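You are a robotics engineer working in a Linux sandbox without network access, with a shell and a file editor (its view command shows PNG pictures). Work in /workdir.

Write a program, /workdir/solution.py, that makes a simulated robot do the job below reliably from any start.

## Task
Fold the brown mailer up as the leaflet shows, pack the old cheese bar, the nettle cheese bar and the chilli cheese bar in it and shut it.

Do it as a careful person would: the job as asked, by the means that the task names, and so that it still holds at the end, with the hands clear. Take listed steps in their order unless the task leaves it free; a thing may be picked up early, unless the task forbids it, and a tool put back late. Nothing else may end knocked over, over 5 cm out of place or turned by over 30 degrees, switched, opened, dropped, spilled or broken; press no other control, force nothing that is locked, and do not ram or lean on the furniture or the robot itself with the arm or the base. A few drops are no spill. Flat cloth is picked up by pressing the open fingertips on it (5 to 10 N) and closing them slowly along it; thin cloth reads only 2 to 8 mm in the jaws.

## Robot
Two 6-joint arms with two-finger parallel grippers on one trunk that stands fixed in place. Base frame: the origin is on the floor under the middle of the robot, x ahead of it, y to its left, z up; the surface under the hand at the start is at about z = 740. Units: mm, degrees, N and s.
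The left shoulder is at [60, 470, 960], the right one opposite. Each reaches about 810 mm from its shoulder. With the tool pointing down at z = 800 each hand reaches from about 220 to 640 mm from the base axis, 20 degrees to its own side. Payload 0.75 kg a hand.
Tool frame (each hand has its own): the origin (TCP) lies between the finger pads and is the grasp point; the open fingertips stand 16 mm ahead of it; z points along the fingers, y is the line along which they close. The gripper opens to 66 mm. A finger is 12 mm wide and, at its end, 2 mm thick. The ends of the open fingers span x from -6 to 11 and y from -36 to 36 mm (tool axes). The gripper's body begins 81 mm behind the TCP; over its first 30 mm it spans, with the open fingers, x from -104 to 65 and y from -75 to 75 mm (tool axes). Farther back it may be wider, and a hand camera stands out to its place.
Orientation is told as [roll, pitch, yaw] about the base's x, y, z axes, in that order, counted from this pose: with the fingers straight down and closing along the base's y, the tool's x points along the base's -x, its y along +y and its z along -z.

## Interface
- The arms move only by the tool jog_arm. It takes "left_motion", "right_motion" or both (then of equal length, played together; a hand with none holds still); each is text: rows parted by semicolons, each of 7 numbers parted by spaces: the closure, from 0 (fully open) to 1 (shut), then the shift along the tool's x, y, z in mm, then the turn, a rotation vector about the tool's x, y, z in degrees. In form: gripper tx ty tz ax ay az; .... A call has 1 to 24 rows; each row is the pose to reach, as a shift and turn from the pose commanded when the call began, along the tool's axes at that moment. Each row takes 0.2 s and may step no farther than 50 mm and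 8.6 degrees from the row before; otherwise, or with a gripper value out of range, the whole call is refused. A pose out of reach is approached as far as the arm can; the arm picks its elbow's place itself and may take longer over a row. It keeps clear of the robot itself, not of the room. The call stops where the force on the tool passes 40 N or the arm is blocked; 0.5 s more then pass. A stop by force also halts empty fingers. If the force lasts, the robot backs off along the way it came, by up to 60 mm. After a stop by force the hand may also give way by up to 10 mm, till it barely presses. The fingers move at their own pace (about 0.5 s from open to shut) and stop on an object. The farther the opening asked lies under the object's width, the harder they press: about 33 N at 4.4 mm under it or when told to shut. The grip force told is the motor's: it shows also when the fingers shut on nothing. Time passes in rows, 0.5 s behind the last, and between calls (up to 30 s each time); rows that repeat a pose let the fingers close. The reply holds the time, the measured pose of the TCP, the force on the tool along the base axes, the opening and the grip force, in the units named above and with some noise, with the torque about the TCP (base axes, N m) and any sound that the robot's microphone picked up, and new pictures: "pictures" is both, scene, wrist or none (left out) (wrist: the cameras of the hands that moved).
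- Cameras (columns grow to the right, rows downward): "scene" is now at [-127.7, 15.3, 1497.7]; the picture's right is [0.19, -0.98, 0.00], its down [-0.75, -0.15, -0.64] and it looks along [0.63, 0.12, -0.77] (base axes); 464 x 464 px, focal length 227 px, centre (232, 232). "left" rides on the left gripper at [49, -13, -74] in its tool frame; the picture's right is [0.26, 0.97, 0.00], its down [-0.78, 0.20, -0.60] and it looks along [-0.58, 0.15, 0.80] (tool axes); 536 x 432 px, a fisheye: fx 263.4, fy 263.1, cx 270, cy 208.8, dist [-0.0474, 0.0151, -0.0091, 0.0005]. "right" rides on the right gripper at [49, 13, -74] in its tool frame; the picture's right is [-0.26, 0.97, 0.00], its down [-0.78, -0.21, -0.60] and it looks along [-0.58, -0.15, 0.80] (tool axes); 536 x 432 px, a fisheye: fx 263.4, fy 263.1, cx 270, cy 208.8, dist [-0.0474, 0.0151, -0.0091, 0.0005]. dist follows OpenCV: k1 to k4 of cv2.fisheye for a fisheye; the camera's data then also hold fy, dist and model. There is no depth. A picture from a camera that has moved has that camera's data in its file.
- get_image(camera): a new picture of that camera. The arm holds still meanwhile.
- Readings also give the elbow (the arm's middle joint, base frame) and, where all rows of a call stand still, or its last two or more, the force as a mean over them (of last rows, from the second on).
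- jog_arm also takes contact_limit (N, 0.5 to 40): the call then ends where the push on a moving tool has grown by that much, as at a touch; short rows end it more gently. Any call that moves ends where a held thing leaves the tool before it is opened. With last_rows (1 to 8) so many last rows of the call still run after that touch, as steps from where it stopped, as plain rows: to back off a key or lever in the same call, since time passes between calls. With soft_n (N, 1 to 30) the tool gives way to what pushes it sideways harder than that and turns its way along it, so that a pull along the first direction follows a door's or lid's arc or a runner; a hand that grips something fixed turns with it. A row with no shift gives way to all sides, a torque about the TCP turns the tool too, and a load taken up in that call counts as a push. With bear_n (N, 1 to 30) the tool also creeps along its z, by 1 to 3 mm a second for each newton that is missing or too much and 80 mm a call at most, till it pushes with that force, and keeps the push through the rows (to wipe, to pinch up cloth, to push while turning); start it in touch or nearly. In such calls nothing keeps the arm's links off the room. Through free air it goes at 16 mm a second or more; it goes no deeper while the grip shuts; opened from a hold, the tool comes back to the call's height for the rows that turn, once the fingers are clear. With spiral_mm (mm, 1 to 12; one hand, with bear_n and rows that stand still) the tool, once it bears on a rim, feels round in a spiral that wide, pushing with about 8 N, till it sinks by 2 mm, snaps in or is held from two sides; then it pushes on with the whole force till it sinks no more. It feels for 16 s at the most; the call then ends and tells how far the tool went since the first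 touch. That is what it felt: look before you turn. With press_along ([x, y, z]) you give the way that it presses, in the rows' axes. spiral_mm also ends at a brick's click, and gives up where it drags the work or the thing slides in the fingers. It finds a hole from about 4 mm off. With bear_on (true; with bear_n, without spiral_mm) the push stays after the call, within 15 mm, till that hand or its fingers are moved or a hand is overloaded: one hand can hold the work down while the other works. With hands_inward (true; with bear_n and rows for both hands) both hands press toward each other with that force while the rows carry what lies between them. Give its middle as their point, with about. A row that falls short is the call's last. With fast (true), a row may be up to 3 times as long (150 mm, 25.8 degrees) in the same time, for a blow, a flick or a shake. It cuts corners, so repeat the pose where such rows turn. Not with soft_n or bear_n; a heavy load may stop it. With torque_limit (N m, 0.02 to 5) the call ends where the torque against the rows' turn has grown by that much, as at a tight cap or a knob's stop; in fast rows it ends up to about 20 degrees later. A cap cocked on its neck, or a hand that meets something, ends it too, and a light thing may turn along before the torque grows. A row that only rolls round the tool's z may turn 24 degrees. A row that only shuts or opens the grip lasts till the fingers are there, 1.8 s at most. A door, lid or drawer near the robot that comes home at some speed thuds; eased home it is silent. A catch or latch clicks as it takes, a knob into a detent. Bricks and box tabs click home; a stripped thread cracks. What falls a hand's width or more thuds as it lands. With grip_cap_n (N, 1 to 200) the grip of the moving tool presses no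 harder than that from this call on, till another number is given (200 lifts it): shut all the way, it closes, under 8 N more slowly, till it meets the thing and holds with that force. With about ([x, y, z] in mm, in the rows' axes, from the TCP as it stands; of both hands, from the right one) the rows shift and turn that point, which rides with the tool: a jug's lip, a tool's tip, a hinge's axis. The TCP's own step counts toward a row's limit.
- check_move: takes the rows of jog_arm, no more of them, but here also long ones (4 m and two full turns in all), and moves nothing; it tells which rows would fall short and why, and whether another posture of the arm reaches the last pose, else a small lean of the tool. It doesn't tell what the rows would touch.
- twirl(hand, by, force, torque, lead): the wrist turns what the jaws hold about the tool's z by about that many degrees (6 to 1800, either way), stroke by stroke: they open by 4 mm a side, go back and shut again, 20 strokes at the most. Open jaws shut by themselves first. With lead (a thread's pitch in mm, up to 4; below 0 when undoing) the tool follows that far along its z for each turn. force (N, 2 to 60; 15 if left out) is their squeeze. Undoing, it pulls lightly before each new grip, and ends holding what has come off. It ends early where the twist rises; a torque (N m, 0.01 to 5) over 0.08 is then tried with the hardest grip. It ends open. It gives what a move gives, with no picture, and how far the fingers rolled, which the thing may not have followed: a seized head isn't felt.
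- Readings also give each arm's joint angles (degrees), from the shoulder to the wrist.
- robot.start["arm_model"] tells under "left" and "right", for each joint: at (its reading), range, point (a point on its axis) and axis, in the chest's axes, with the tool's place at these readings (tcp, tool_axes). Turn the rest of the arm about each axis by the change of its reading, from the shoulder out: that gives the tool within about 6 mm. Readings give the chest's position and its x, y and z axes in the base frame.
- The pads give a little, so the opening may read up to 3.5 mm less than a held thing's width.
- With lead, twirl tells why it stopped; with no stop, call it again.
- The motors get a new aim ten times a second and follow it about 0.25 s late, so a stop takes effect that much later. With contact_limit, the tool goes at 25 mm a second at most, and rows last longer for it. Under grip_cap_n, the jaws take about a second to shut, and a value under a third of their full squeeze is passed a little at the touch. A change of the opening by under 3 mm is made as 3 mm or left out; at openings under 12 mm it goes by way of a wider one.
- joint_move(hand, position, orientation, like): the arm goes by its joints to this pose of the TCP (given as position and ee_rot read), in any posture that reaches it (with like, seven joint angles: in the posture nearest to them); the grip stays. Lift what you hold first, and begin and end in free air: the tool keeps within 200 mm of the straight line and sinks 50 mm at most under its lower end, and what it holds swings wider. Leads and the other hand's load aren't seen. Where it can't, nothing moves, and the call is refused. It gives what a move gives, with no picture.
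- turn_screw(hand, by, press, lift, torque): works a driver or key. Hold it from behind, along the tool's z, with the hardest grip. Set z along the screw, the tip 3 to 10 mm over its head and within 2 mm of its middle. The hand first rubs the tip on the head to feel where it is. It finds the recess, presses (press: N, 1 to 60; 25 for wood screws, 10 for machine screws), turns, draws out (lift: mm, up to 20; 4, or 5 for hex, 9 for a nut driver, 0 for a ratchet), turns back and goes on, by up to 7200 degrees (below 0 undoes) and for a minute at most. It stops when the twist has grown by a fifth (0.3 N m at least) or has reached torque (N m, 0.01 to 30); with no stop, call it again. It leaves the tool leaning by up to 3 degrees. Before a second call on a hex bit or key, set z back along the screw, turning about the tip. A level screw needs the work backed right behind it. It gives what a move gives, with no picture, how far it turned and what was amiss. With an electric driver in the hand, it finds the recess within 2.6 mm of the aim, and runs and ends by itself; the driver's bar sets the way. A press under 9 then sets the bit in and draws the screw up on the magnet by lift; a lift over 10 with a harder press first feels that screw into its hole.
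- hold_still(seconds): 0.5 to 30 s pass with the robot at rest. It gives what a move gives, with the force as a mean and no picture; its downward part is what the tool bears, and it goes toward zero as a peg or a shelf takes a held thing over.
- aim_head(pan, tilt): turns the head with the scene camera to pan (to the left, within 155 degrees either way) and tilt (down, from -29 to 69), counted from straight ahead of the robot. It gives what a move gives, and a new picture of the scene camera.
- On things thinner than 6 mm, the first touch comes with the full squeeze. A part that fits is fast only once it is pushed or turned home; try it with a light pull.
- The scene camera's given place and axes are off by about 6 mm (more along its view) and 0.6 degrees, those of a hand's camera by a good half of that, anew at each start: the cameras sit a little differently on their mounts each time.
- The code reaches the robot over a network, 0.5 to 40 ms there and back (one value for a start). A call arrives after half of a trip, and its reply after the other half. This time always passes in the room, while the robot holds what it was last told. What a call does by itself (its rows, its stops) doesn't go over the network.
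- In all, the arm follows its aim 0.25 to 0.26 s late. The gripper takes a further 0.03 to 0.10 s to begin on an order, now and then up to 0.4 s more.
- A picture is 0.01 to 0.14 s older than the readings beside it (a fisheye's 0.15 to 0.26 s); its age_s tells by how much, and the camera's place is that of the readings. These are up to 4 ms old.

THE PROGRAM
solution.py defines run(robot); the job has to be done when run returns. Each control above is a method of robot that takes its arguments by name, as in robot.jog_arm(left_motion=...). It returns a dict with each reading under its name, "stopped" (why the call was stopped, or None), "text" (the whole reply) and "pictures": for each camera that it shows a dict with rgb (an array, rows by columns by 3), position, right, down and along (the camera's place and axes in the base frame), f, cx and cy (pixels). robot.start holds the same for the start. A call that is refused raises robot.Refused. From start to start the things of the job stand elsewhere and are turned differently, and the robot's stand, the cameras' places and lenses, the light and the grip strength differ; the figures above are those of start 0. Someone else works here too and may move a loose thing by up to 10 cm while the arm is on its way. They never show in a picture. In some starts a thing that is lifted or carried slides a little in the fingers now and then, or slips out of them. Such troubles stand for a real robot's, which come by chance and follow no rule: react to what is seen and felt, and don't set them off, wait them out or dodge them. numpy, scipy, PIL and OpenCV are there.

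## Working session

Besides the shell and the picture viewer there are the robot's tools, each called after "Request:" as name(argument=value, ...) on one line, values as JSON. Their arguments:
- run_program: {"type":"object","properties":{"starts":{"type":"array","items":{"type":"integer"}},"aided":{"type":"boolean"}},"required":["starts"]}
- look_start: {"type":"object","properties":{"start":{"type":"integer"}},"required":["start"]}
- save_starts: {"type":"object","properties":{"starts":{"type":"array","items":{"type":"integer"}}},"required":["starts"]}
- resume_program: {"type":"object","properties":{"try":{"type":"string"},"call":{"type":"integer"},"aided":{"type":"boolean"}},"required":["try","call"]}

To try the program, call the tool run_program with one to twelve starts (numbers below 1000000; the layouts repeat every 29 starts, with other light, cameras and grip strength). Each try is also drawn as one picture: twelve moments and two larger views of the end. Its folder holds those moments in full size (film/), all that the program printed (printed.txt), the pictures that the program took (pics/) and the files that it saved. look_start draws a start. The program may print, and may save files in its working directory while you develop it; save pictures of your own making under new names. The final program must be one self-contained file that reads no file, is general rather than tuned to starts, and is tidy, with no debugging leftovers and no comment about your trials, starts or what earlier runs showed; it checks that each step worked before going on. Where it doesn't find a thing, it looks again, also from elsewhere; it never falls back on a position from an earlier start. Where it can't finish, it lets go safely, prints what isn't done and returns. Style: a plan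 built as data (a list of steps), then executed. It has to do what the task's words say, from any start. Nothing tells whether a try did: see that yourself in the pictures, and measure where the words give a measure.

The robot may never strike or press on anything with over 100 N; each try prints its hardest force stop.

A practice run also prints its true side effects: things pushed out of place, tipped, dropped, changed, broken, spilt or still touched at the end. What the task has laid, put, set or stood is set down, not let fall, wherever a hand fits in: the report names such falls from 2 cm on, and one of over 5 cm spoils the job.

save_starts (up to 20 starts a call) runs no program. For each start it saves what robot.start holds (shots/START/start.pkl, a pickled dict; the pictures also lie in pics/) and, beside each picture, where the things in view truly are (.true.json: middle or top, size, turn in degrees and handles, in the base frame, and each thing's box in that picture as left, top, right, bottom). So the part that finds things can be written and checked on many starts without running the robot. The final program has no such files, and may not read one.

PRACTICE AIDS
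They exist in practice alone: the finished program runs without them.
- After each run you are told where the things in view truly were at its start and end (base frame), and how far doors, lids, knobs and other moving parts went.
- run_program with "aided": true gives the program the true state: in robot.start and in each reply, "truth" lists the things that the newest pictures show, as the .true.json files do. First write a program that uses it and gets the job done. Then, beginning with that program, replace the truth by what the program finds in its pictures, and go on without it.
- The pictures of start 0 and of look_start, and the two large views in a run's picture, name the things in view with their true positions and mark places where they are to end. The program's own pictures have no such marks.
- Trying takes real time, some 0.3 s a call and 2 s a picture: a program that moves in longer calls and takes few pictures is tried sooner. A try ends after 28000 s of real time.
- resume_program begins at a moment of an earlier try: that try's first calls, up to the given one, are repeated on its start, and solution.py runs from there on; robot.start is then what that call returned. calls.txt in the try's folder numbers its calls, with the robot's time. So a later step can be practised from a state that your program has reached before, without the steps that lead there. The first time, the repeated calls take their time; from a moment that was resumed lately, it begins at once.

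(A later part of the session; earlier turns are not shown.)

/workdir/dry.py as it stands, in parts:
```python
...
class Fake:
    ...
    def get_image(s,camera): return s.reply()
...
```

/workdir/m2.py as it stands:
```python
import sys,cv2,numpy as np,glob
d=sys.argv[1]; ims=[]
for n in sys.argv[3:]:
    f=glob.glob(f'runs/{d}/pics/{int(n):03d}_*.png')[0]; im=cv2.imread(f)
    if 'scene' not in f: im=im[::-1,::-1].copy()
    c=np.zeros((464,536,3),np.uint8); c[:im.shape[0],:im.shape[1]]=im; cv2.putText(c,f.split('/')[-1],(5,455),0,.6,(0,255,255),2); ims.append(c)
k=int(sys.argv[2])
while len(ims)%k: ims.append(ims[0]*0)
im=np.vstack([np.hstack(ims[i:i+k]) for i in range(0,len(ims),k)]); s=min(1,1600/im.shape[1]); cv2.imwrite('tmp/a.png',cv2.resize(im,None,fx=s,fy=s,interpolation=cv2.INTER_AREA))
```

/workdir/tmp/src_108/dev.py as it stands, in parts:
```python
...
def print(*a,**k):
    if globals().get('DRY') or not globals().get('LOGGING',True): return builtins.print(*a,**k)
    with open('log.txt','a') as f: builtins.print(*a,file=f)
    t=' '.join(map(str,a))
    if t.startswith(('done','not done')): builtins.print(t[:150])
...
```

View /workdir/tmp/a1.png

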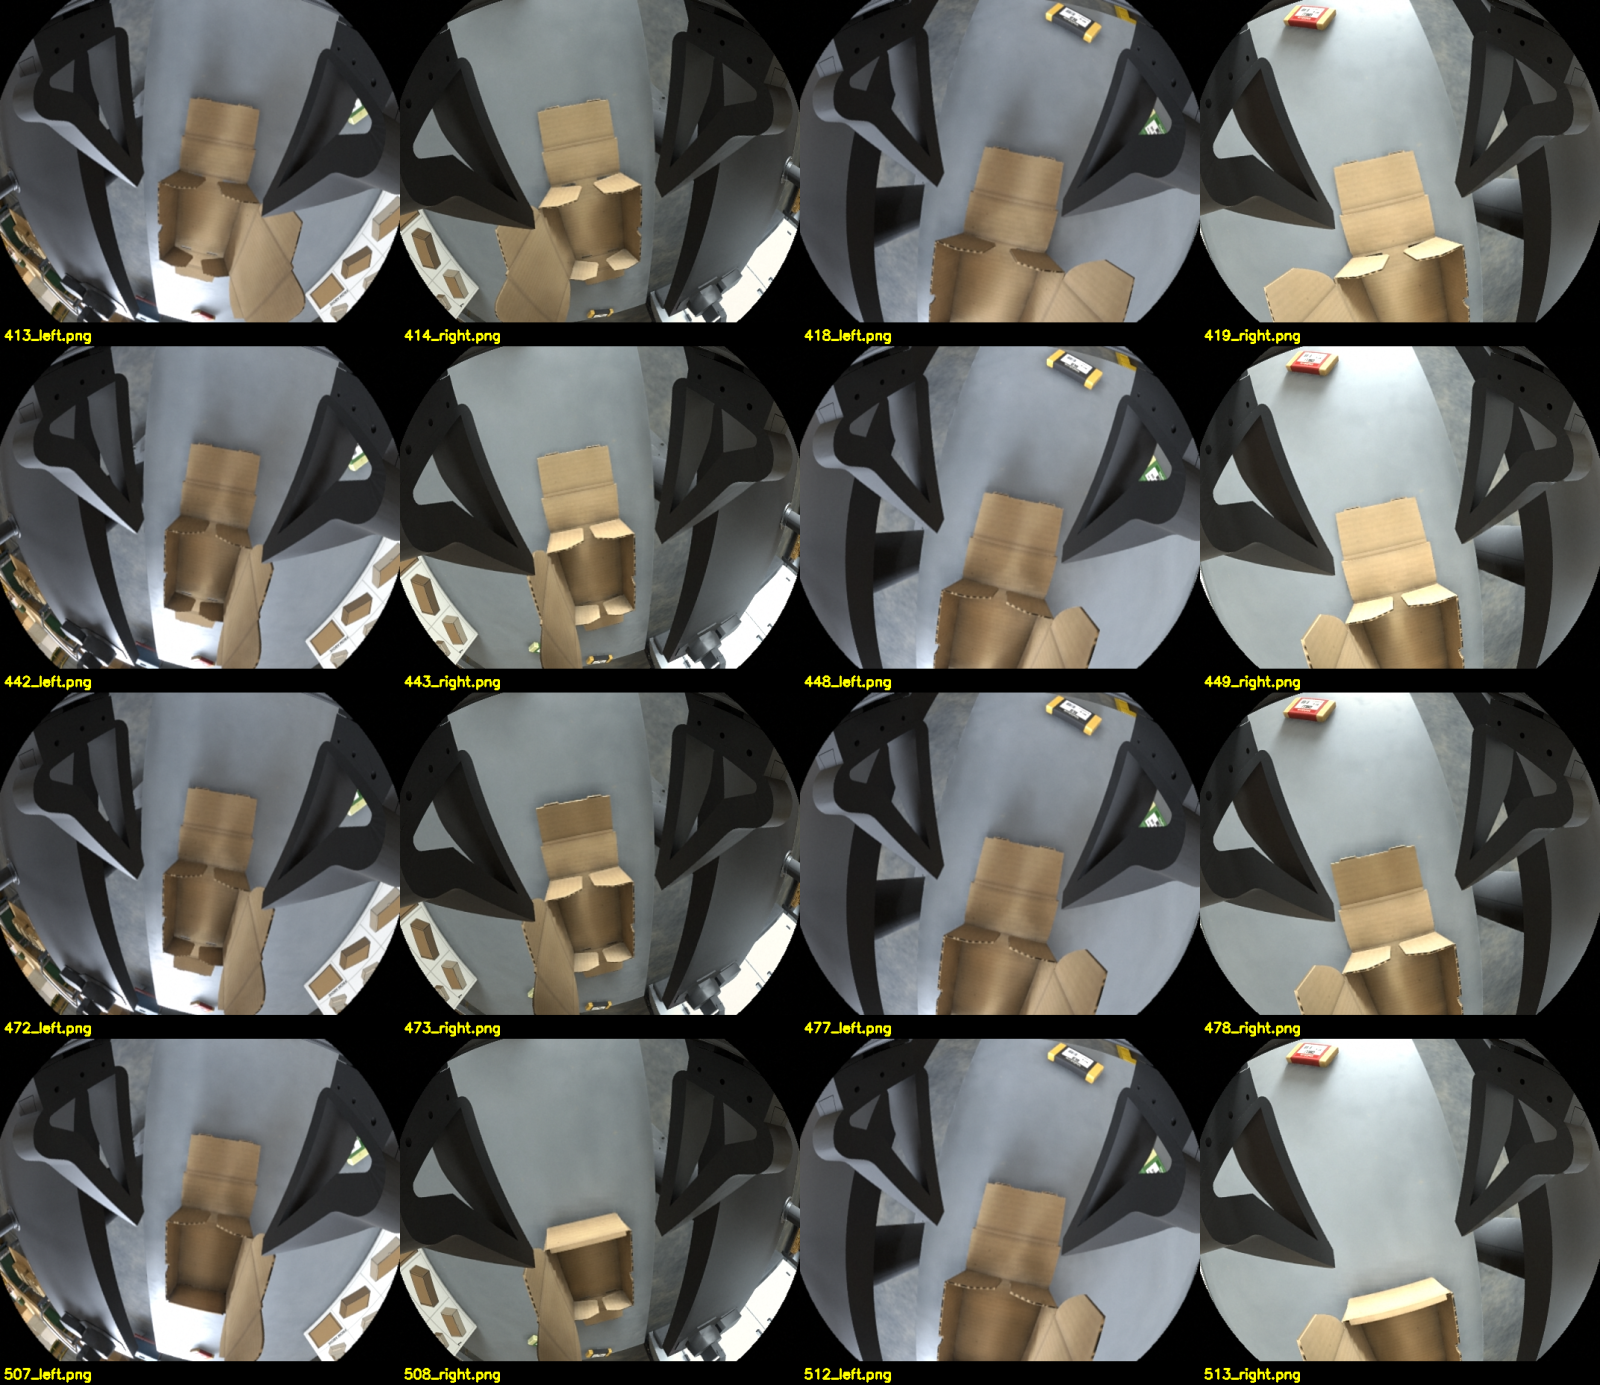

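View /workdir/tmp/a.png

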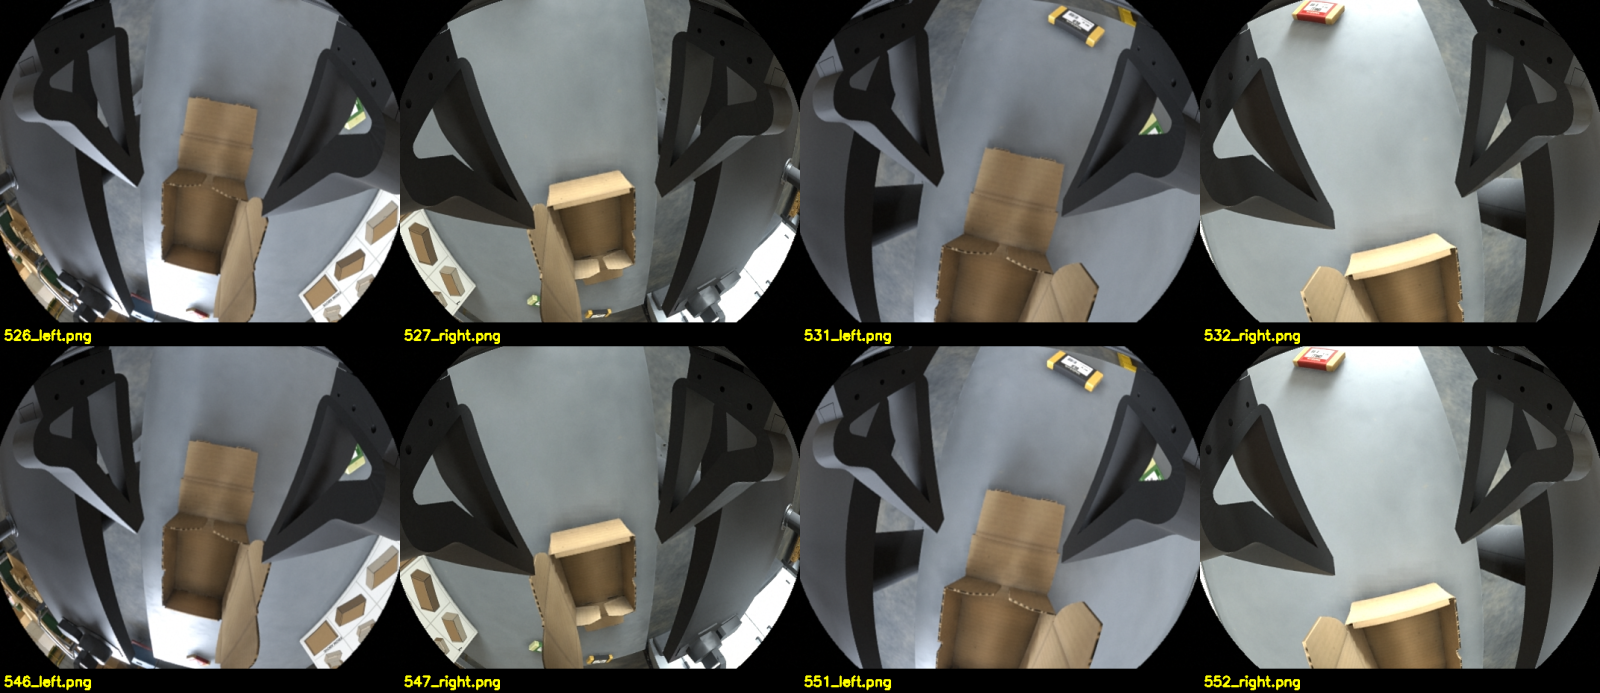

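```bash
cd /workdir && ls runs/108_start1005/pics | grep png | tr '\n' ' ' | cut -c1-3000 | tr ' ' '\n' | awk -F_ '$1>=500' | tr '\n' ' '
```

```text
507_left.png 508_right.png 512_left.png 513_right.png 526_left.png 527_right.png 531_left.png 532_right.png 546_left.png 547_right.png 551_left.png 552_right.png 564_left.png 565_right.png 569_left.png 570_right.png 584_left.png 585_right.png 589_left.png 590_right.png 593_scene.png 599_left.png 600_right.png 604_left.png 605_right.png 608_scene.png 614_left.png 615_right.png 619_left.png 620_right.png 623_scene.png 635_left.png 636_right.png 640_left.png 641_right.png 644_scene.png 650_left.png 651_right.png 655_left.png 656_right.png 659_scene.png 665_left.png 666_right.png 670_left.png 671_right.png 674_scene.png 686_left.png 687_right.png 691_left.png 692_right.png 695_scene.png 701_left.png 702_right.png 706_left.png 707_right.png 710_scene.png 716_left.png 717_right.png 721_left.png 722_right.png 725_scene.png 743_left.png 744_right.png 748_left.png 749_right.png 752_scene.png 758_left.png 759_right.png 763_left.png 764_right.png 767_scene.png 773_left.png 774_right.png 778_left.png 779_right.png 782_scene.png 794_left.png 795_right.png 799_left.png 800_right.png 803_scene.png 809_left.png 810_right.png 814_left.png 815_right.png 818_scene.png 824_left.png 825_right.png 829_left.png 830_right.png 833_scene.png 851_left.png 852_right.png 856_left.png 857_right.png 860_scene.png 866_left.png 867_right.png 871_left.png 872_right.png 875_scene.png 881_left.png 882_right.png 886_left.png 887_right.png 890_scene.png 
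```

```bash
cd /workdir && python3 m2.py 108_start1005 3 547 552 546 565 570 564 585 590 584
```

```text
(no output)
```

View /workdir/tmp/a.png

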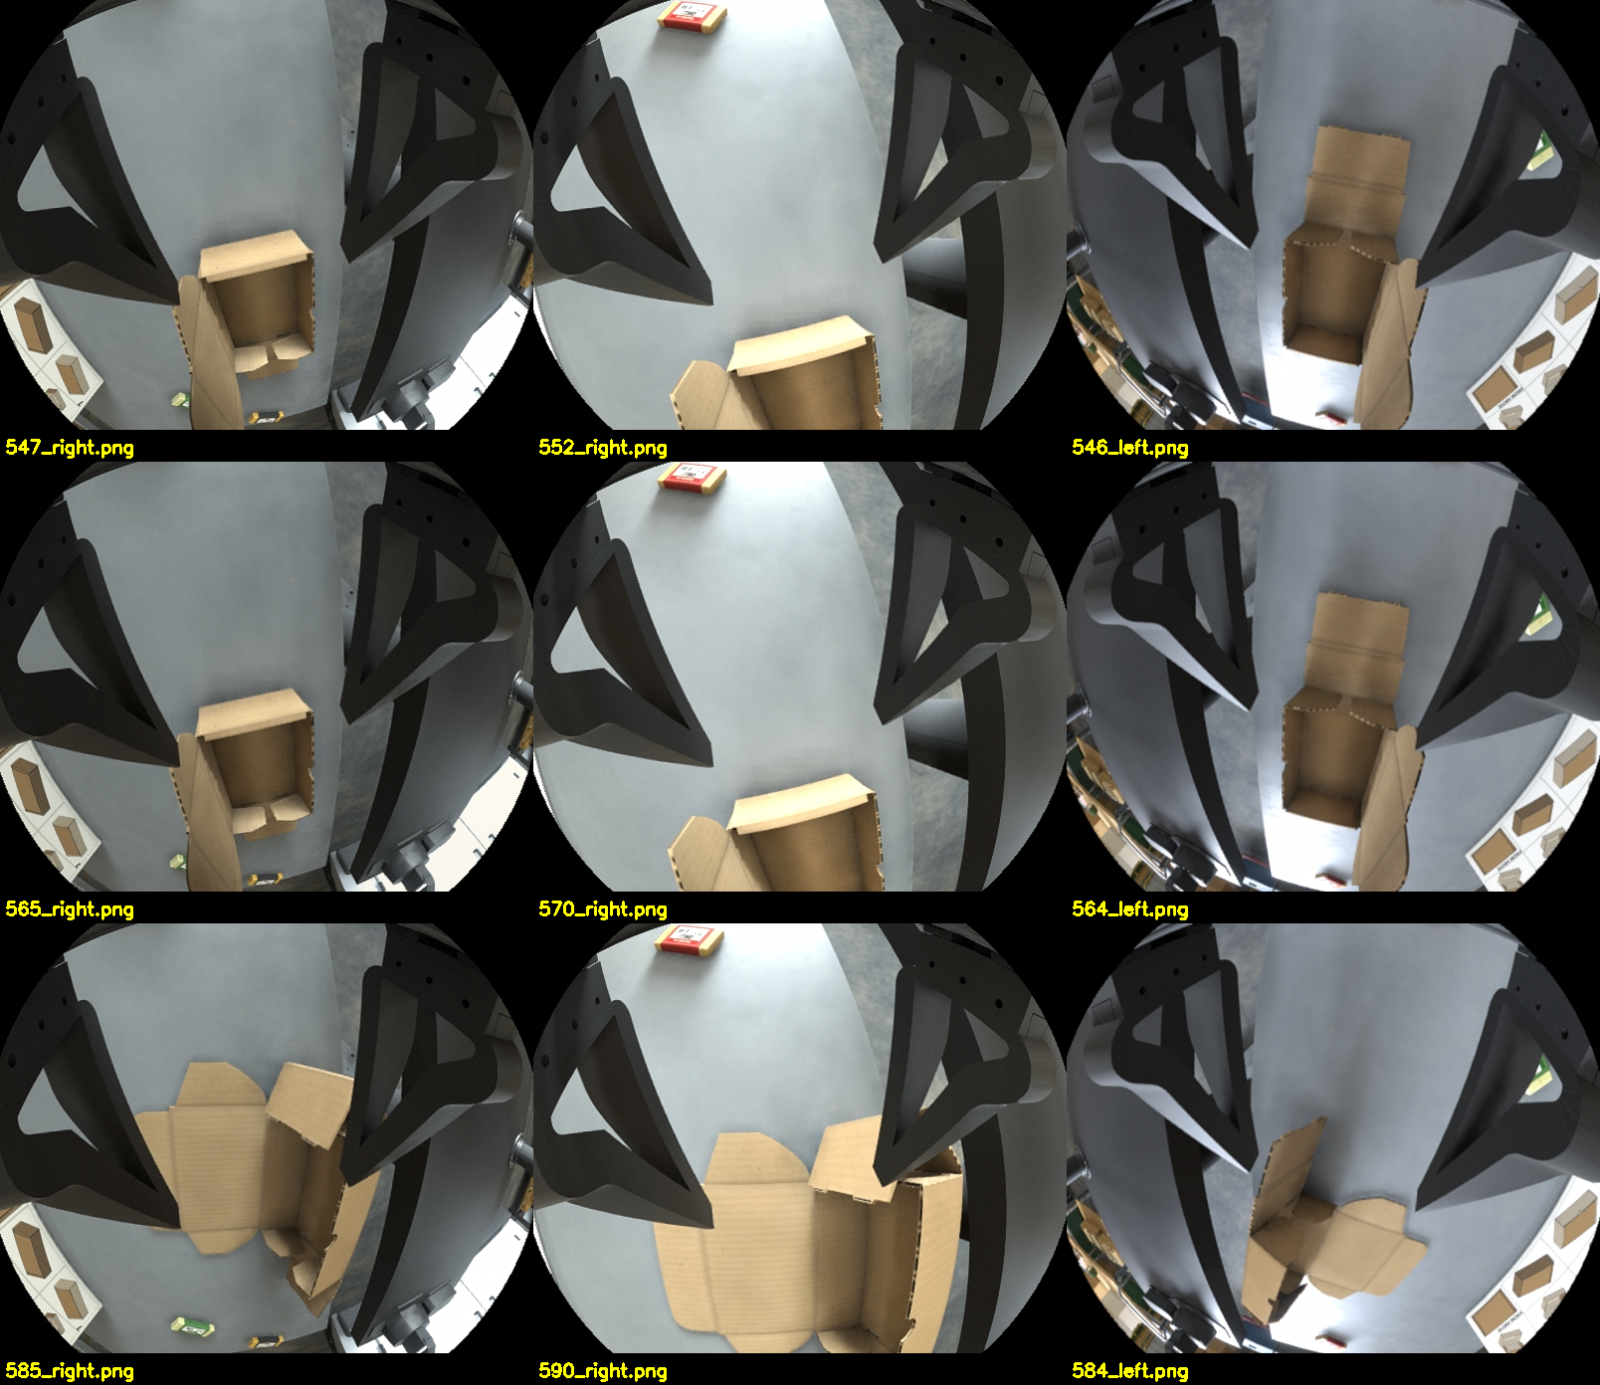

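```bash
cd /workdir && cat src/dev.py && cat res.py && cat src/b_motion.py
```

```text
# ---- development aids
import pickle, sys
np.set_printoptions(precision=1, suppress=True, linewidth=200)
TN={'front wall':'front','back wall':'back','lid':'lid','tuck':'tuck','tuck flap':'tuck','lid tuck':'tuck'}
for _s,_n in ((1,'left'),(-1,'right')):
    for _a,_b in (('front ear','front ear'),('back ear','back ear'),('lid wing','wing'),('outer wall','outer'),('wall top','top'),('inner wall','inner')): TN[_n+' '+_a]=(_b,_s)
def things(r):
    t=r.get('truth',[]); return t.get('things',[]) if isinstance(t,dict) else t
def short(k): return k[0] if isinstance(k,str) else 'LR'[k[1]<0]+''.join(w[0] for w in k[0].split())
def truth_state(r):
    place=None; ang={}
    for t in things(r):
        if t['name']=='brown mailer': place=(t['centre'][0],t['centre'][1],t['yaw']+90,t['centre'][2],t['tilt'])
        elif 'now' in t: ang[TN.get(t['name'][13:],t['name'])]=t['now']
    return place,ang
def truth(r):
    p,a=truth_state(r)
    return ('M%d,%d y%d z%d t%d '%p if p else '')+' '.join(sorted('%s=%.0f'%(short(k),v) for k,v in a.items() if abs(v)>1.5))
SEEN={}
def say(rig,tag,hand=None,keep=False):
    hand=hand or rig.near; want=rig.axes.T@(hand.aim.tip-rig.origin); I=lambda v:','.join('%.0f'%x for x in v)
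    p,a=truth_state(rig.reply); new=[]
    if p and np.abs(vec(*p)-SEEN.get('M',0)).max()>1.4: SEEN['M']=vec(*p); new.append('M%d,%d y%d z%d t%d'%p)
    for k,v in a.items():
        if abs(v-SEEN.get(k,0))>1.4: SEEN[k]=v; new.append('%s=%.0f'%(short(k),v))
    print('%.0f'%rig.reply['time_s'],tag,I(want),'e'+I(rig.tip(hand)-want),'F'+I(rig.axes.T@rig.reply[hand.name+'_wrist_force']),'op%.0f'%rig.opening(hand),*sorted(new),*rig.sounds); keep or rig.sounds.clear()
def onwall(rig):
    p,a=truth_state(rig.reply)
    if not p: return
    A=side_angles(*[a.get((k,rig.side),0) for k in ('outer','top','inner')]); R,t=folded(A)['inner',1]; q=R.T@(rig.tip(rig.near)-t)
    print('      (%.0f,%.0f,%.0f) L%.0f off%.0f'%(*A.values(),q[1]-INNER_Y,q[2]))
def load_cal(rig,start):
    for h in rig.hands.values():
        h.errors=np.array(CAL[start][h.name][:17]); h.settle(rig.reply)
def resync(rig,up=0):
    for h in rig.hands.values():
        rig.jump(h,Way(by=(0,0,up)))
CAL={0: {'left': [4.4, 2.643, 2.583, -0.138, 0.531, 0.221, -0.452, -0.331, 0.334, 1.763, 0.679, -0.225, -0.948, 0.254, 0.249, 0.119, 0.012, -0.875, 0.319, 6.774, -0.062, -0.026, -0.319], 'right': [-0.889, 0.668, 3.574, -0.301, 0.269, 0.252, 0.514, 0.008, 0.061, -1.721, -1.622, 1.266, -0.775, 0.254, -0.487, 0.071, 0.003, 3.469, 2.195, -1.043, 0.025, -0.082, 0.269]}, 19: {'left': [-1.367, -0.338, 2.196, -0.058, 0.414, 0.055, -0.112, 0.173, -0.43, 0.436, -0.444, 5.434, -0.72, 0.261, -0.512, 0.133, 0.18, 0.148, -1.1, -1.126, 0.008, 0.157, -0.114], 'right': [8.313, -1.715, 2.891, -0.13, 1.053, -0.004, -0.009, -0.804, -0.114, 0.097, 2.141, -0.525, -0.991, 0.021, 0.122, -0.025, -0.344, -1.521, 2.411, -4.498, -0.034, -0.108, 0.086]}}
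for _s in CAL.values():
    for _v in _s.values(): _v[2]-=3
np.set_printoptions(suppress=True)
def begin(robot,start,side=1,place=None,angles=None):
    rig=Rig(robot,Scene()); load_cal(rig,start)
    if place is None:
        place=truth_state(robot.start)[0][:3]
    rig.use(place,side); rig.scene.place=vec(*place); rig.scene.angles=dict(angles or {})
    if robot.start.get('fake'): FAKE.place=place; FAKE.angles=angles or {}
    return rig
def locate(rig,side,place,**ang):
    if rig.robot.start.get('fake'): FAKE.place=place; FAKE.angles.update(ang); a=FAKE.angles
    else: p,a=truth_state(rig.reply); place=p[:3] if p else place; a={**ang,**a}
    rig.use(place,side); rig.scene.place=vec(*place); rig.scene.angles.update(a); return a

def foot(rig,tag=''):
    p,a=truth_state(rig.reply)
    if not p: return
    v=[a.get((k,rig.side),0) for k in ('outer','top','inner')]; q=on(('inner',1),side_angles(*v),0,229)
    print('  ',tag,'(%.1f,%.1f,%.1f) foot %.1f,%.1f op%.1f ff%.0f'%(*v,q[1],q[2],rig.opening(rig.near),rig.reply[rig.near.name+'_finger_force']),'F',np.round(rig.reply[rig.near.name+'_wrist_force']))

KEPT=[]
def keep(tag,rig,*data):
    if rig.robot.start.get('fake'): return
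    sc=rig.scene; r=dict(truth=list(MERGED.values()),time_s=rig.reply['time_s']) if tag in('look','bar') else rig.reply; MERGED.clear()
    KEPT.append(dict(tag=tag,data=data,truth=things(r),place=sc.place,angles=dict(sc.angles),before=dict(sc.before),packed=list(sc.packed),leaflet=sc.leaflet,bars=dict(sc.bars),time=r['time_s'],head=rig.head,
        cal={h.name:(h.errors,h.mount) for h in rig.hands.values()})); rig.last_truth=r
    pickle.dump(KEPT[-1],open('keep%02d_%s.pkl'%(len(KEPT),tag),'wb'))
OVERRIDE=False
def compare(rig,fit):
    p,a=truth_state(getattr(rig,'last_truth',{})); A=fit.angles; d=''
    if p:
        off=SEEN.setdefault('off',fit.place-p[:3]); d=' d%.1f,%.1f,%.1f'%tuple(fit.place-p[:3]-off)
    print('%.0f LOOK %.0f,%.0f,%.0f%s m%.2f/%d'%(rig.reply['time_s'],*fit.place,d,fit.match,fit.seen),' '.join('%s=%.0f'%(short(k),A[k])+('(%.0f)'%a[k] if k in a and abs(A[k]-a[k])>2.5 else '' if k in a else '?') for k in A if k in rig.scene.before or k in a and abs(A[k]-a[k])>3.5))
    if p and OVERRIDE:
        if np.abs(fit.place-p[:3]-off).max()>4: fit.values[:3]=p[:3]+off; print('   OVERRIDE place')
        for k,v in a.items():
            if k in A and abs(A[k]-v)>6: fit.values[3+NAMES.index(k)]=v
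        for k in rig.scene.before:
            if k not in a and abs(A[k]-rig.scene.angles[k])>12: fit.values[3+NAMES.index(k)]=rig.scene.angles[k]
        fit.match=1; fit.seen=999
    return fit
def bar_error(rig,name,place):
    for t in things(getattr(rig,'last_truth',{})):
        if t['name']==name+' cheese bar' and place is not None: return vec(*place[:2]-t['centre'][:2]-SEEN.get('off',np.zeros(3))[:2],wrap(place[2]-t['yaw'],180))
def mark(rig,step):
    print('== %.0f'%rig.reply['time_s'],step.name,'lead',rig.lead)
    if rig.robot.start.get('fake'): return
    SEEN['n']=SEEN.get('n',0)+1
    pickle.dump(dict(step=step.name,time=rig.reply['time_s'],scene=vars(rig.scene),head=rig.head,lead=rig.lead,off=SEEN.get('off'),drop={s:h.drop for s,h in rig.hands.items()},hands={s:(h.errors,h.mount,h.q,h.command,h.slack,vars(h.aim)) for s,h in rig.hands.items()}),open('state%02d.pkl'%SEEN['n'],'wb'))
import builtins
def print(*a,**k):
    if globals().get('DRY') or not globals().get('LOGGING',True): return builtins.print(*a,**k)
    with open('log.txt','a') as f: builtins.print(*a,file=f)
    t=' '.join(map(str,a))
    if t.startswith(('done','not done')): builtins.print(t[:150])
def blame(e):
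    import traceback
    if not isinstance(e,Trouble):
        print('UNEXPECTED',traceback.format_exc())
        if globals().get('DRY'): raise e
MERGED={}
def seen(r):
    MERGED.update({t['name']:t for t in things(r)}); return r
"""res.py RUN_startN stateNo [nsteps]: build a solution that resumes the plan at a saved step; prints the call number"""
import sys,pickle,base64,subprocess
run,n=sys.argv[1],int(sys.argv[2]); cnt=int(sys.argv[3]) if len(sys.argv)>3 else 99
k=pickle.load(open(f'runs/{run}/state{n:02d}.pkl','rb'))
calls=[l.split() for l in open(f'runs/{run}/calls.txt')]; call=[c[0] for c in calls if c[0].isdigit() and float(c[1])<=k['time']+.06][-1]
name=sys.argv[4] if len(sys.argv)>4 else k['step']
open('src/x_res.py','w').write(f'''
import base64
def restore(robot):
    k=pickle.loads(base64.b64decode({base64.b64encode(pickle.dumps(k))!r}))
    rig=Rig(robot,Scene(**k['scene'])); rig.head,rig.lead,rig.learnt=k['head'],k['lead'],True; SEEN['off']=k['off']
    for s,h in rig.hands.items():
        h.errors,h.mount,h.q,h.command,h.slack,a=k['hands'][s]; h.aim=Aim(**a)
        if 'drop' in k: h.drop=k['drop'][s]
        else: h.errors=h.errors+np.eye(17)[2]*2
    rig.scene.packed={{n:e for n,e in zip(rig.scene.packed,(-1,1,0))}} if isinstance(rig.scene.packed,list) else rig.scene.packed
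    if k['step'].startswith('pack'): rig.use(rig.scene.place,1); look(rig)
    return rig
def run(robot):
    rig,plan=restore(robot),build_plan(); i=[s.name for s in plan].index({name!r}); plan=plan[i:i+{cnt}]
    while plan and carry_out(rig,plan[0]): plan.pop(0)
    print('not done: '+plan[0].name if plan else 'done')
''')
subprocess.run(['./b.sh','x_res.py']+sys.argv[5:]); print(run,k['step'],'call',call)
# ---------------------------------------------------------------- moving the hands

TABLE = 740.0
OPEN = 66.0
ROW_TIME = 0.2
SAFE_READING = 31.0         # of force; the robot stops at 40 N
LEG = 45.0                  # a longer move by the joints may stray from the straight way
LEEWAY = 8.0                # by how much a way may ask for more than a joint's limit
ASIDE = (12, -22, 0, 135)   # shoulder and elbow angles at which the wrist has room to turn over
MOUNT = {side: (vec(48.6, -side * 12.9, -73.9), rot(0, 0, side * 165.2) @ rot(0, 36.64, 0) @ rot(0, 0, -90)) for side in (1, -1)}

# An arm's errors: shift and turn of its shoulder, offsets of its six joints, shift and tilt of its tool.
USUAL_ERRORS = vec(0, 0, 2.5, 0, 0.5, 0, 0, 0, 0, 0, 0, 0, -0.85, 0.25, -0.4, 0, 0)
ERROR_DOUBTS = vec(3, 3, 3, 0.7, 0.7, 0.7, 1, 1, 1, 3, 3, 5, 0.7, 0.7, 0.7, 0.3, 0.3)


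def fingertip(finger, gap):
    """The end of the finger on the tool's +y or -y side (0: between them), in tool axes."""
    return vec(4.5, finger * gap / 2, 16)


BODY = np.array([((-25, -75, -100), (25, 75, -81)), ((-45, -35, -140), (35, 35, -81)), ((-28, -28, -230), (28, 28, -140)),
                 ((-110, -21, -135), (-45, 21, -92)), ((25, -28, -105), (65, 28, -70))], float)
FINGER = np.array([((-4, 0, 3), (12, 8, 16)), ((-11, 0, -14), (15, 16, 3)), ((-23, 0, -81), (22, 27, -14))], float)
LOAD = np.array([((-45, -23, -14), (55, 23, 38))], float)


def clearance(tcp, tool, gap, points, loaded=False):
    """How far a hand stays from some points, and its body from the table."""
    finger = FINGER + (0, gap / 2, 0)
    twin = np.sort(finger * (1, -1, 1), axis=1)
    boxes = np.concatenate([BODY, finger, twin] + [LOAD] * loaded)
    local = (points - tcp) @ tool
    local = local[np.abs(local - (0, 0, -90)).max(1) < 190, None]
    apart = np.linalg.norm(np.maximum(np.maximum(boxes[:, 0] - local, local - boxes[:, 1]), 0), axis=2).min(initial=50)
    return min(apart, tcp[2] - TABLE + (BODY * tool[2]).min(1).sum(1).min())


def outline_points(tcp, tool):
    """Points on a hand, for the other one to keep away from."""
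    grid = np.stack(np.meshgrid(*[np.linspace(0, 1, 4)] * 3), -1).reshape(-1, 3)
    boxes = np.concatenate([BODY, [((-15, -50, -81), (15, 50, 16))]])
    return tcp + (boxes[:, None, 0] + grid * (boxes[:, None, 1] - boxes[:, None, 0])).reshape(-1, 3) @ tool.T


@dataclass
class Way:
    """A way point of one fingertip.  What is left out stays as it is."""
    at: object = None       # where the fingertip goes
    by: object = None       # or how far it shifts
    turn: object = None     # the tool's axes
    finger: object = None   # which fingertip is meant
    gap: object = None      # the opening of the fingers
    grip: object = None     # the opening asked for, where a held thing keeps them from it
    push: object = None     # the force that the fingertip is to exert
    place: object = None    # the frame's place, where the mailer is being slid along
    speed: float = 80.0
    time: float = ROW_TIME


@dataclass
class Aim:
    """What a hand is trying to do, in base axes."""
    tcp: np.ndarray
    tool: np.ndarray
    finger: int = 0
    gap: float = OPEN
    grip: float = OPEN
    push: np.ndarray = field(default_factory=lambda: np.zeros(3))

    @property
    def tip(self):
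        return self.tcp + self.tool @ fingertip(self.finger, self.gap)


class Hand:
    """One arm, with what is known of its errors."""

    def __init__(self, name, reply):
        self.name = name
        self.side = 1 if name == 'left' else -1
        self.errors, self.mount = USUAL_ERRORS, MOUNT[self.side]
        self.drop = 2.0         # its fingertips are taken to be this much lower than its camera tells
        self.load = None        # the grasp by which it holds a bar
        self.settle(reply)

    def pose_with(self, q, errors):
        """The tool's pose at these joint readings, for an arm with these errors."""
        tcp, tool = chain(self.side, q + np.insert(errors[6:12], 2, 0))[:2]
        base, shoulder = rot(*errors[3:6]), SHOULDER[self.side]
        return shoulder + errors[:3] + base @ (tcp + tool @ errors[12:15] - shoulder), base @ tool @ rot(*errors[15:17], 0)

    def true_pose(self, q):
        """Where the tool really is at these joint readings."""
        tcp, tool = self.pose_with(q, self.errors)
        return tcp - (0, 0, self.drop), tool

    def camera(self, q, errors=None):
        """Where the hand's camera really is at these joint readings."""
        tcp, tool = self.pose_with(q, self.errors if errors is None else errors)
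        return tcp + tool @ self.mount[0], tool @ self.mount[1]

    def readings_in(self, picture):
        """The joint readings at which a picture was taken."""
        position, axes = camera_pose(picture)
        tool = axes @ MOUNT[self.side][1].T
        return nearest(postures(self.side, position - tool @ MOUNT[self.side][0], tool), picture.get('like', self.q))

    def readings_for(self, tcp, tool):
        """The joint readings at which the tool really has this pose."""
        e = self.errors
        base, shoulder = rot(*e[3:6]), SHOULDER[self.side]
        tool = base.T @ tool @ rot(*e[15:17], 0).T
        tcp = shoulder + base.T @ (tcp + (0, 0, self.drop) - e[:3] - shoulder) - tool @ e[12:15]
        return [wrap(q - np.insert(e[6:12], 2, 0)) for q in postures(self.side, tcp, tool)]

    def joints(self, reply):
        """The joint readings of a reply, made exact with the finer reading of the pose."""
        rough = vec(*reply[self.name + '_joint angles'])
        tool = Rotation.from_euler('xyz', reply[self.name + '_ee_rot'], degrees=True).as_matrix() @ DOWN
        exact = nearest(postures(self.side, vec(*reply[self.name + '_position']), tool) or [rough], rough)
        return exact if np.abs(exact - rough).max() < 1 else rough

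    def settle(self, reply):
        """Take the measured pose as the commanded one, as the robot does after a stop."""
        self.q = self.joints(reply)
        self.slack = np.zeros(7)
        self.command = chain(self.side, self.q)[:2]
        gap = float(np.clip(reply[self.name + '_opening'], 0, OPEN))
        self.aim = Aim(*self.true_pose(self.q), gap=gap, grip=0 if self.load else gap)

    def follow(self, aim):
        """The pose to command next so that the soft arm ends up where it is aimed."""
        tool = aim.tool
        for _ in range(3):      # near a joint's limit the tool's turn gives way, not the fingertip's place
            options = self.readings_for(aim.tip - tool @ fingertip(aim.finger, aim.gap), tool)
            if not options:
                raise Trouble(f'the {self.name} hand cannot reach')
            q = self.q + wrap(nearest(options, self.q) - self.q)
            if not -LEEWAY - 3 < room(q) < 2.5:
                break
            tool = self.true_pose(limited(q))[1]
        if room(q) < 0 or np.abs(q - self.q).max() > 120:
            raise Trouble(f'the {self.name} arm would meet a joint limit')
        self.slack = np.clip(self.slack + (q - self.q) / 0.1, -1, 1)
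        self.q, self.aim = q, aim
        give = deflection(self.side, q, fingertip(aim.finger, aim.gap), aim.push)
        return chain(self.side, q - give + JOINT_PLAY * self.slack)[:2]

    def spell(self, rows):
        """The text of a motion through these openings and poses, the last of which is then the commanded one."""
        tcp, tool = self.command
        self.command = rows[-1][1:]
        numbers = [(1 - grip / OPEN, *tool.T @ (p - tcp), *rotvec(tool.T @ r)) for grip, p, r in rows]
        return ';'.join(' '.join(f'{x:.3f}' for x in row) for row in numbers)


class Rig:
    """Both hands, moved in a frame on the table that may be mirrored."""

    def __init__(self, robot, scene):
        self.robot, self.scene = robot, scene
        self.reply = robot.start
        self.hands = {1: Hand('left', self.reply), -1: Hand('right', self.reply)}
        self.head = np.zeros(3), np.eye(3)      # how the head's camera sits off its told place
        self.learnt = False                     # whether the arms' errors are known
        self.lead = 1                           # the side of the hand that raises the walls
        self.views, self.sounds = [], []        # of the last look, and what has been heard
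        self.use((0, 0, 0), 1)

    def use(self, place, side):
        """Work in the frame at (x, y, yaw), with the hand of that side as the near one."""
        self.side = side
        self.mirror = np.diag([1.0, side, 1.0])
        self.origin, self.axes = self.frame(place)
        self.near, self.far = self.hands[side], self.hands[-side]

    @property
    def angles(self):
        """The creases' angles, with the near side's panels named as the left ones."""
        return {self.flap(name): self.scene.angles.get(name, 0) for name in PANELS}

    def flap(self, name):
        return name if isinstance(name, str) else (name[0], name[1] * self.side)

    def expect(self, angles):
        """Note the angles that the next motion should leave some creases at."""
        for name, angle in angles.items():
            if self.flap(name) not in self.scene.fixed:
                self.scene.before.setdefault(self.flap(name), self.scene.angles.get(self.flap(name), 0))
                self.scene.angles[self.flap(name)] = angle

    def fix(self, angles):
        """Note that some creases are locked at these angles from now on."""
        for name, angle in angles.items():
            self.scene.before.pop(self.flap(name), None)
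            self.scene.angles[self.flap(name)] = angle
            self.scene.fixed.add(self.flap(name))

    def frame(self, place):
        return vec(place[0], place[1], TABLE), rot(0, 0, place[2]) @ self.mirror

    def target(self, aim, way):
        """The aim that a way point sets, coming from the given one."""
        origin, axes = (self.origin, self.axes) if way.place is None else self.frame(way.place)
        finger = aim.finger if way.finger is None else way.finger * self.side
        tool = aim.tool if way.turn is None else axes @ way.turn @ self.mirror
        gap = aim.gap if way.gap is None else way.gap
        grip = way.grip if way.grip is not None else aim.grip if way.gap is None else gap
        push = aim.push if way.push is None else axes @ way.push
        tip = aim.tcp + aim.tool @ fingertip(finger, aim.gap) if way.at is None else origin + axes @ way.at
        if way.by is not None:
            tip = tip + axes @ way.by
        return Aim(tip - tool @ fingertip(finger, gap), tool, finger, gap, grip, push)

    def path(self, aim, ways):
        """The aims, one a row, that lead through the way points."""
        aims = []
        for way in ways:
            end = self.target(aim, way)
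            start = aim.tcp + aim.tool @ fingertip(end.finger, aim.gap)
            turn = rotvec(aim.tool.T @ end.tool)
            time = max(way.time, np.linalg.norm(turn) / 33,
                       np.linalg.norm(end.tip - start) / way.speed + np.linalg.norm(end.push - aim.push) / 60)
            for t in np.linspace(0, 1, int(np.ceil(time / ROW_TIME - 1e-6)) + 1)[1:]:
                tool = aim.tool @ rot(*turn * t)
                gap = aim.gap + t * (end.gap - aim.gap)
                tcp = start + t * (end.tip - start) - tool @ fingertip(end.finger, gap)
                aims.append(Aim(tcp, tool, end.finger, gap, aim.grip + t * (end.grip - aim.grip),
                                aim.push + t * (end.push - aim.push)))
            aim = end
        return aims

    def hear(self, reply):
        self.reply = reply
        if reply.get('heard'):
            self.sounds.append(str(reply['heard']))
        return reply

    def move(self, near=(), far=(), carrying=False, **options):
        """Take the hands through their way points at the same time."""
        paths = {hand: self.path(hand.aim, ways) for hand, ways in ((self.near, near), (self.far, far)) if ways}
        count = max(map(len, paths.values()))
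        rows = {hand: [(aim.grip, *hand.follow(aim)) for aim in aims + aims[-1:] * (count - len(aims))]
                for hand, aims in paths.items()}
        first = 0
        while first < count:
            motions = {hand.name + '_motion': hand.spell(rows[hand][first:first + 24]) for hand in rows}
            stop = self.hear(self.robot.jog_arm(**motions, **options))['stopped']
            if not stop:
                first += 24
            elif 'left the tool' in stop and not carrying:      # a flap has slid along the fingers
                first += int(re.search(r'row (\d+)', stop)[1])
                for hand in rows:
                    hand.command = chain(hand.side, hand.joints(self.reply))[:2]
                    rows[hand][first:first] = [(rows[hand][first - 1][0], *halfway(hand.command, rows[hand][first - 1][1:])),
                                               rows[hand][first - 1]]
                count += 2
            else:
                for hand in rows:
                    hand.settle(self.reply)
                raise Trouble(stop)

    def press(self, hand, force):
        """Feel with a light push where the surface under a fingertip is, then press on it; stay under the robot's force stop."""
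        role = 'near' if hand is self.near else 'far'
        self.move(**{role: [Way(push=(0, 0, -10)), Way(time=0.4)]})
        rise = np.clip(self.tip(hand)[2] - (hand.aim.tip[2] - TABLE), -5, 5)
        spare = SAFE_READING - np.linalg.norm(self.reply[hand.name + '_wrist_force']) + 1.5 * rise
        self.move(**{role: [Way(by=(0, 0, rise), push=(0, 0, -min(force, 10 + spare)), time=0.4)]})

    def jump(self, hand, way, then=()):
        """Go through free air by the joints, in the posture that best suits the way points to come."""
        aim = self.target(hand.aim, way)
        aim.gap, aim.grip, aim.push = hand.aim.gap, hand.aim.grip, np.zeros(3)
        aims = [aim] + self.path(aim, then)
        q = self.posture(hand, aims)
        if q is None:
            q = self.posture(hand, aims, -LEEWAY)
        if q is None:
            raise Trouble(f'the {hand.name} hand cannot reach')
        for stop in self.route(hand, q):
            for leg in np.linspace(hand.q, stop, 2 + int(np.abs(stop - hand.q).max() / LEG))[1:]:
                self.swing(hand, leg)
        hand.aim = aim

    def obstacles(self, hand, but=None):
        other = self.hands[-hand.side].aim
        return np.concatenate([self.scene.points(but), outline_points(other.tcp, other.tool)])

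    def route(self, hand, goal):
        """Joint readings to pass through so that the hand reaches the goal without touching anything."""
        points = self.obstacles(hand)

        def free(q):
            return clearance(*hand.true_pose(q), hand.aim.gap, points, bool(hand.load))

        def shifted(q, *shift):
            tcp, tool = hand.true_pose(q)
            options = hand.readings_for(tcp + shift, tool)
            moved = nearest(options, q) if options else q
            return moved if room(moved) > 2 else q

        def least(stops):
            legs = zip([hand.q] + stops, stops)
            return min(free(q) for a, b in legs for q in np.linspace(a, b, 3 + int(np.abs(b - a).max() / 4))[1:-1])

        turning_over = goal[5] * hand.q[5] < 0 and np.abs(goal - hand.q).max() > 20
        aside = vec(*ASIDE, (goal[4] + hand.q[4]) / 2, np.sign(goal[5]) * 8 if turning_over else goal[5], (goal[6] + hand.q[6]) / 2)
        shifts = [None] + [(x, hand.side * y, z) for x, y, z in ((0, 0, 60), (-20, 90, 40), (-30, 40, 150), (-60, 170, 120))]
        choices = sorted(itertools.product(range(len(shifts)), range(len(shifts)), (1,) if turning_over else (0, 1)),
                         key=lambda choice: choice[0] + choice[1] + 3 * choice[2])
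        wanted, best = min(20, free(hand.q), free(goal)) - 2, (-np.inf, None)
        for first, last, detour in choices:
            stops = [shifted(hand.q, *shifts[first])] if first else []
            stops += [aside] * detour + ([shifted(goal, *shifts[last])] if last else []) + [goal]
            best = max(best, (least(stops), stops), key=lambda rated: rated[0])
            if best[0] >= wanted:
                break
        return best[1]

    def swing(self, hand, q, splits=3):
        """Go straight to these joint readings, in shorter legs if the robot asks for that."""
        goal = q - deflection(hand.side, q, np.zeros(3), np.zeros(3))
        tcp, tool = chain(hand.side, goal)[:2]
        angles = Rotation.from_matrix(tool @ DOWN).as_euler('xyz', degrees=True)
        try:
            self.hear(self.robot.joint_move(hand=hand.name, position=tcp.tolist(), orientation=angles.tolist(),
                                            like=goal.tolist()))
        except self.robot.Refused as refusal:
            if not splits:
                raise Trouble(f'the {hand.name} arm found no way: {refusal}')
            self.swing(hand, (hand.q + q) / 2, splits - 1)
            return self.swing(hand, q, splits - 1)
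        if self.reply['stopped']:
            hand.settle(self.reply)
            raise Trouble(self.reply['stopped'])
        hand.q, hand.command, hand.slack = q, (tcp, tool), np.zeros(7)
        hand.aim = Aim(*hand.true_pose(q), gap=hand.aim.gap, grip=hand.aim.grip)

    @staticmethod
    def stretch(hand, aim):
        """How far the wrist is from the shoulder."""
        return np.linalg.norm(aim.tcp - HAND * aim.tool[:, 2] - SHOULDER[hand.side])

    @staticmethod
    def posture(hand, aims, margin=3):
        """Joint readings for the first aim from which all of them can be followed, or None."""
        options = [hand.readings_for(aim.tcp, aim.tool) for aim in aims]
        if not all(options):
            return None
        for start in options[0]:
            track = [start]
            for choice in options[1:]:
                track.append(track[-1] + wrap(nearest(choice, track[-1]) - track[-1]))
            if min(map(room, track)) > margin:
                return limited(start)
        return None

    def wait(self, seconds):
        self.hear(self.robot.hold_still(seconds=seconds))

    def opening(self, hand):
        return self.reply[hand.name + '_opening']

    def tip(self, hand):
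        """Where the fingertip that is being moved has got to."""
        tcp, tool = hand.true_pose(hand.joints(self.reply))
        return self.axes.T @ (tcp + tool @ fingertip(hand.aim.finger, self.opening(hand)) - self.origin)

    def miss(self, hand):
        """The way from that fingertip to its aim."""
        return self.axes.T @ (hand.aim.tip - self.origin) - self.tip(hand)
```

```bash
cd /workdir && cat > solution.py <<'E'
def show(tag, r):
    t = r.get('truth', []); t = t.get('things', []) if isinstance(t, dict) else t
    print(tag, r.get('heard'), r['right_opening'], r['right_position'], r['right_wrist_force'])
    for x in t:
        if x['name'] == 'brown mailer': print('  ', x['centre'], x['yaw'], x['tilt'])
        elif 'now' in x and 'wing' not in x['name']: print('  ', x['name'][13:], x['now'], end=';')
    print()
def run(robot):
    show('start', robot.start)
    for c in ('right', 'left', 'scene'):
        show(c, robot.get_image(camera=c))
E
```

```text
(no output)
```

Request:
resume_program(try="runs/108_start1005", call=464, aided=true)

```text
start 1005: the program crashed; ended at 700 s after 1 calls; force stops 0; side effects: none; picture: runs/110_start1005/film.png
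truly, at the start (base frame, mm): brown mailer middle [370.0, 39.0, 741.0], turned -95.0 degrees; old cheese bar middle [411.0, 369.0, 749.0], turned -141.0 degrees; brown mailer inside top [374.0, 39.0, 743.0], turned -95.0 degrees; nettle cheese bar middle [654.0, 180.0, 749.0], turned -92.0 degrees; chilli cheese bar middle [436.0, -393.0, 749.0], turned 121.0 degrees; brown mailer left wall top middle [384.0, 204.0, 741.0], turned to 0.0 degrees (shut 90.0, open 0.0); brown mailer left outer wall middle [382.0, 172.0, 741.0], turned to -0.0 degrees (shut 90.0, open 0.0); brown mailer left inner wall middle [387.0, 236.0, 741.0], turned to 0.0 degrees (shut 90.0, open 0.0); brown mailer left back ear middle [468.0, 157.0, 741.0], turned to 0.0 degrees (shut 90.0, open 0.0); brown mailer left front ear middle [294.0, 172.0, 741.0], turned to -0.0 degrees (shut 90.0, open 0.0); brown mailer left lid wing middle [556.0, 137.0, 741.0], turned to 0.0 degrees (shut 90.0, open 0.0); brown mailer back wall middle [458.0, 31.0, 741.0], turned to -0.0 degrees (shut 90.0, open 0.0); brown mailer front wall middle [282.0, 47.0, 741.0], turned to 0.0 degrees (shut 90.0, open 0.0); brown mailer lid middle [545.0, 24.0, 741.0], turned to -0.0 degrees (shut 90.0, open 0.0); brown mailer right front ear middle [272.0, -79.0, 741.0], turned to -0.0 degrees (shut 90.0, open 0.0); brown mailer right outer wall middle [359.0, -93.0, 741.0], turned to -0.0 degrees (shut 90.0, open 0.0)
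truly, at the end (base frame, mm): brown mailer middle [390.0, 15.0, 742.0], turned -90.0 degrees; old cheese bar middle [438.0, 482.0, 749.0], turned 152.0 degrees; brown mailer inside top [394.0, 15.0, 743.0], turned -90.0 degrees; nettle cheese bar middle [586.0, 300.0, 749.0], turned -45.0 degrees; chilli cheese bar middle [445.0, -493.0, 749.0], turned -33.0 degrees; brown mailer left lid wing middle [461.0, 130.0, 858.0], turned to 0.1 degrees (shut 90.0, open 0.0); brown mailer right lid wing middle [462.0, -98.0, 858.0], turned to 1.4 degrees (shut 90.0, open 0.0); brown mailer right wall top middle [390.0, -85.0, 802.0], turned to 69.5 degrees (shut 90.0, open 0.0); brown mailer left inner wall middle [389.0, 214.0, 742.0], turned to 0.8 degrees (shut 90.0, open 0.0); brown mailer left front ear middle [353.0, 118.0, 772.0], turned to 84.9 degrees (shut 90.0, open 0.0); brown mailer left back ear middle [426.0, 118.0, 773.0], turned to 84.9 degrees (shut 90.0, open 0.0); brown mailer left wall top middle [389.0, 181.0, 742.0], turned to 0.8 degrees (shut 90.0, open 0.0); brown mailer right outer wall middle [390.0, -88.0, 771.0], turned to 89.8 degrees (shut 90.0, open 0.0); brown mailer right inner wall middle [390.0, -81.0, 774.0], turned to 109.1 degrees (shut 90.0, open 0.0); brown mailer right front ear middle [354.0, -85.0, 772.0], turned to 89.5 degrees (shut 90.0, open 0.0); brown mailer right back ear middle [427.0, -84.0, 773.0], turned to 89.5 degrees (shut 90.0, open 0.0)
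truly, parts that move: brown mailer left wall top turns from 90 (shut) to 0 (open) degrees: 0 at the start, 0 to 4.5 on the way, 0.8 at the end; brown mailer left outer wall turns from 90 (shut) to 0 (open) degrees: -0 at the start, -0 to 1.9 on the way, -0 at the end; brown mailer left inner wall turns from 90 (shut) to 0 (open) degrees: 0 at the start, 0 to 3.2 on the way, 0.8 at the end; brown mailer left back ear turns from 90 (shut) to 0 (open) degrees: 0 at the start, -12.6 to 144.3 on the way, 84.9 at the end; brown mailer left front ear turns from 90 (shut) to 0 (open) degrees: -0 at the start, -17.9 to 144.1 on the way, 84.9 at the end; brown mailer left lid wing turns from 90 (shut) to 0 (open) degrees: 0 at the start, 0 to 0.1 on the way, 0.1 at the end; brown mailer back wall turns from 90 (shut) to 0 (open) degrees: -0 at the start, -0 to 140.8 on the way, 83.1 at the end; brown mailer front wall turns from 90 (shut) to 0 (open) degrees: 0 at the start, 0 to 142.8 on the way, 84 at the end
start None 66.0 [384.7, -192.3, 910.1] [0.0, -0.6, -2.9]
   [390.0, 15.0, 742.0] -90.0 0
   right wall top 69.5;   left inner wall 0.8;   left front ear 84.9;   left back ear 84.9;   left wall top 0.8;   right outer wall 89.8;   right inner wall 109.1;   right front ear 89.5;   right back ear 89.5;
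Traceback (most recent call last):
  File "solution.py", line 11, in run
    show(c, robot.get_image(camera=c))
    ~~~~^^^^^^^^^^^^^^^^^^^^^^^^^^^^^^
  File "solution.py", line 3, in show
    print(tag, r.get('heard'), r['right_opening'], r['right_position'], r['right_wrist_force'])
                               ~^^^^^^^^^^^^^^^^^
KeyError: 'right_opening'
```

```bash
cd /workdir && for f in $(ls -d runs/{9[0-9],10[0-9]}_start* ); do [ -f $f/log.txt ] && grep -E "^   (shut|light|open|pressed) \(" $f/log.txt | sed -E 's/ op[0-9.]+ ff[0-9]+ F.*//; s/^ +//' | tr '\n' '|' | sed "s#^#$(basename $f) #; s#|shut#\n     shut#g" && echo; done | grep -v '^$' | tail -70 | cut -c1-200
```

```text
109_start1001 shut (90.3,70.1,110.0) foot 97.0,2.9|light (90.4,73.2,107.0) foot 97.0,2.5|open (89.6,77.0,102.1) foot 95.7,2.2|pressed (89.5,90.2,89.1) foot 95.8,0.6
     shut (90.3,74.0,106.2) foot 97.0,2.4|light (90.2,80.5,99.8) foot 96.9,1.7|open (89.6,80.7,98.5) foot 95.8,1.8|pressed (89.5,88.4,90.9) foot 95.8,0.9|
109_start1010 shut (90.3,70.5,109.6) foot 97.0,2.8|light (90.4,79.5,100.9) foot 97.0,1.8|open (89.6,79.6,99.6) foot 95.8,1.9|pressed (89.5,90.6,88.7) foot 95.8,0.6
     shut (90.3,73.3,106.9) foot 97.0,2.5|light (90.2,80.6,99.8) foot 97.0,1.7|open (89.6,80.7,98.5) foot 95.8,1.8|pressed (89.5,90.6,88.7) foot 95.8,0.6|ls: cannot access 'runs/9[0-9]_start*': No such file or directory
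```

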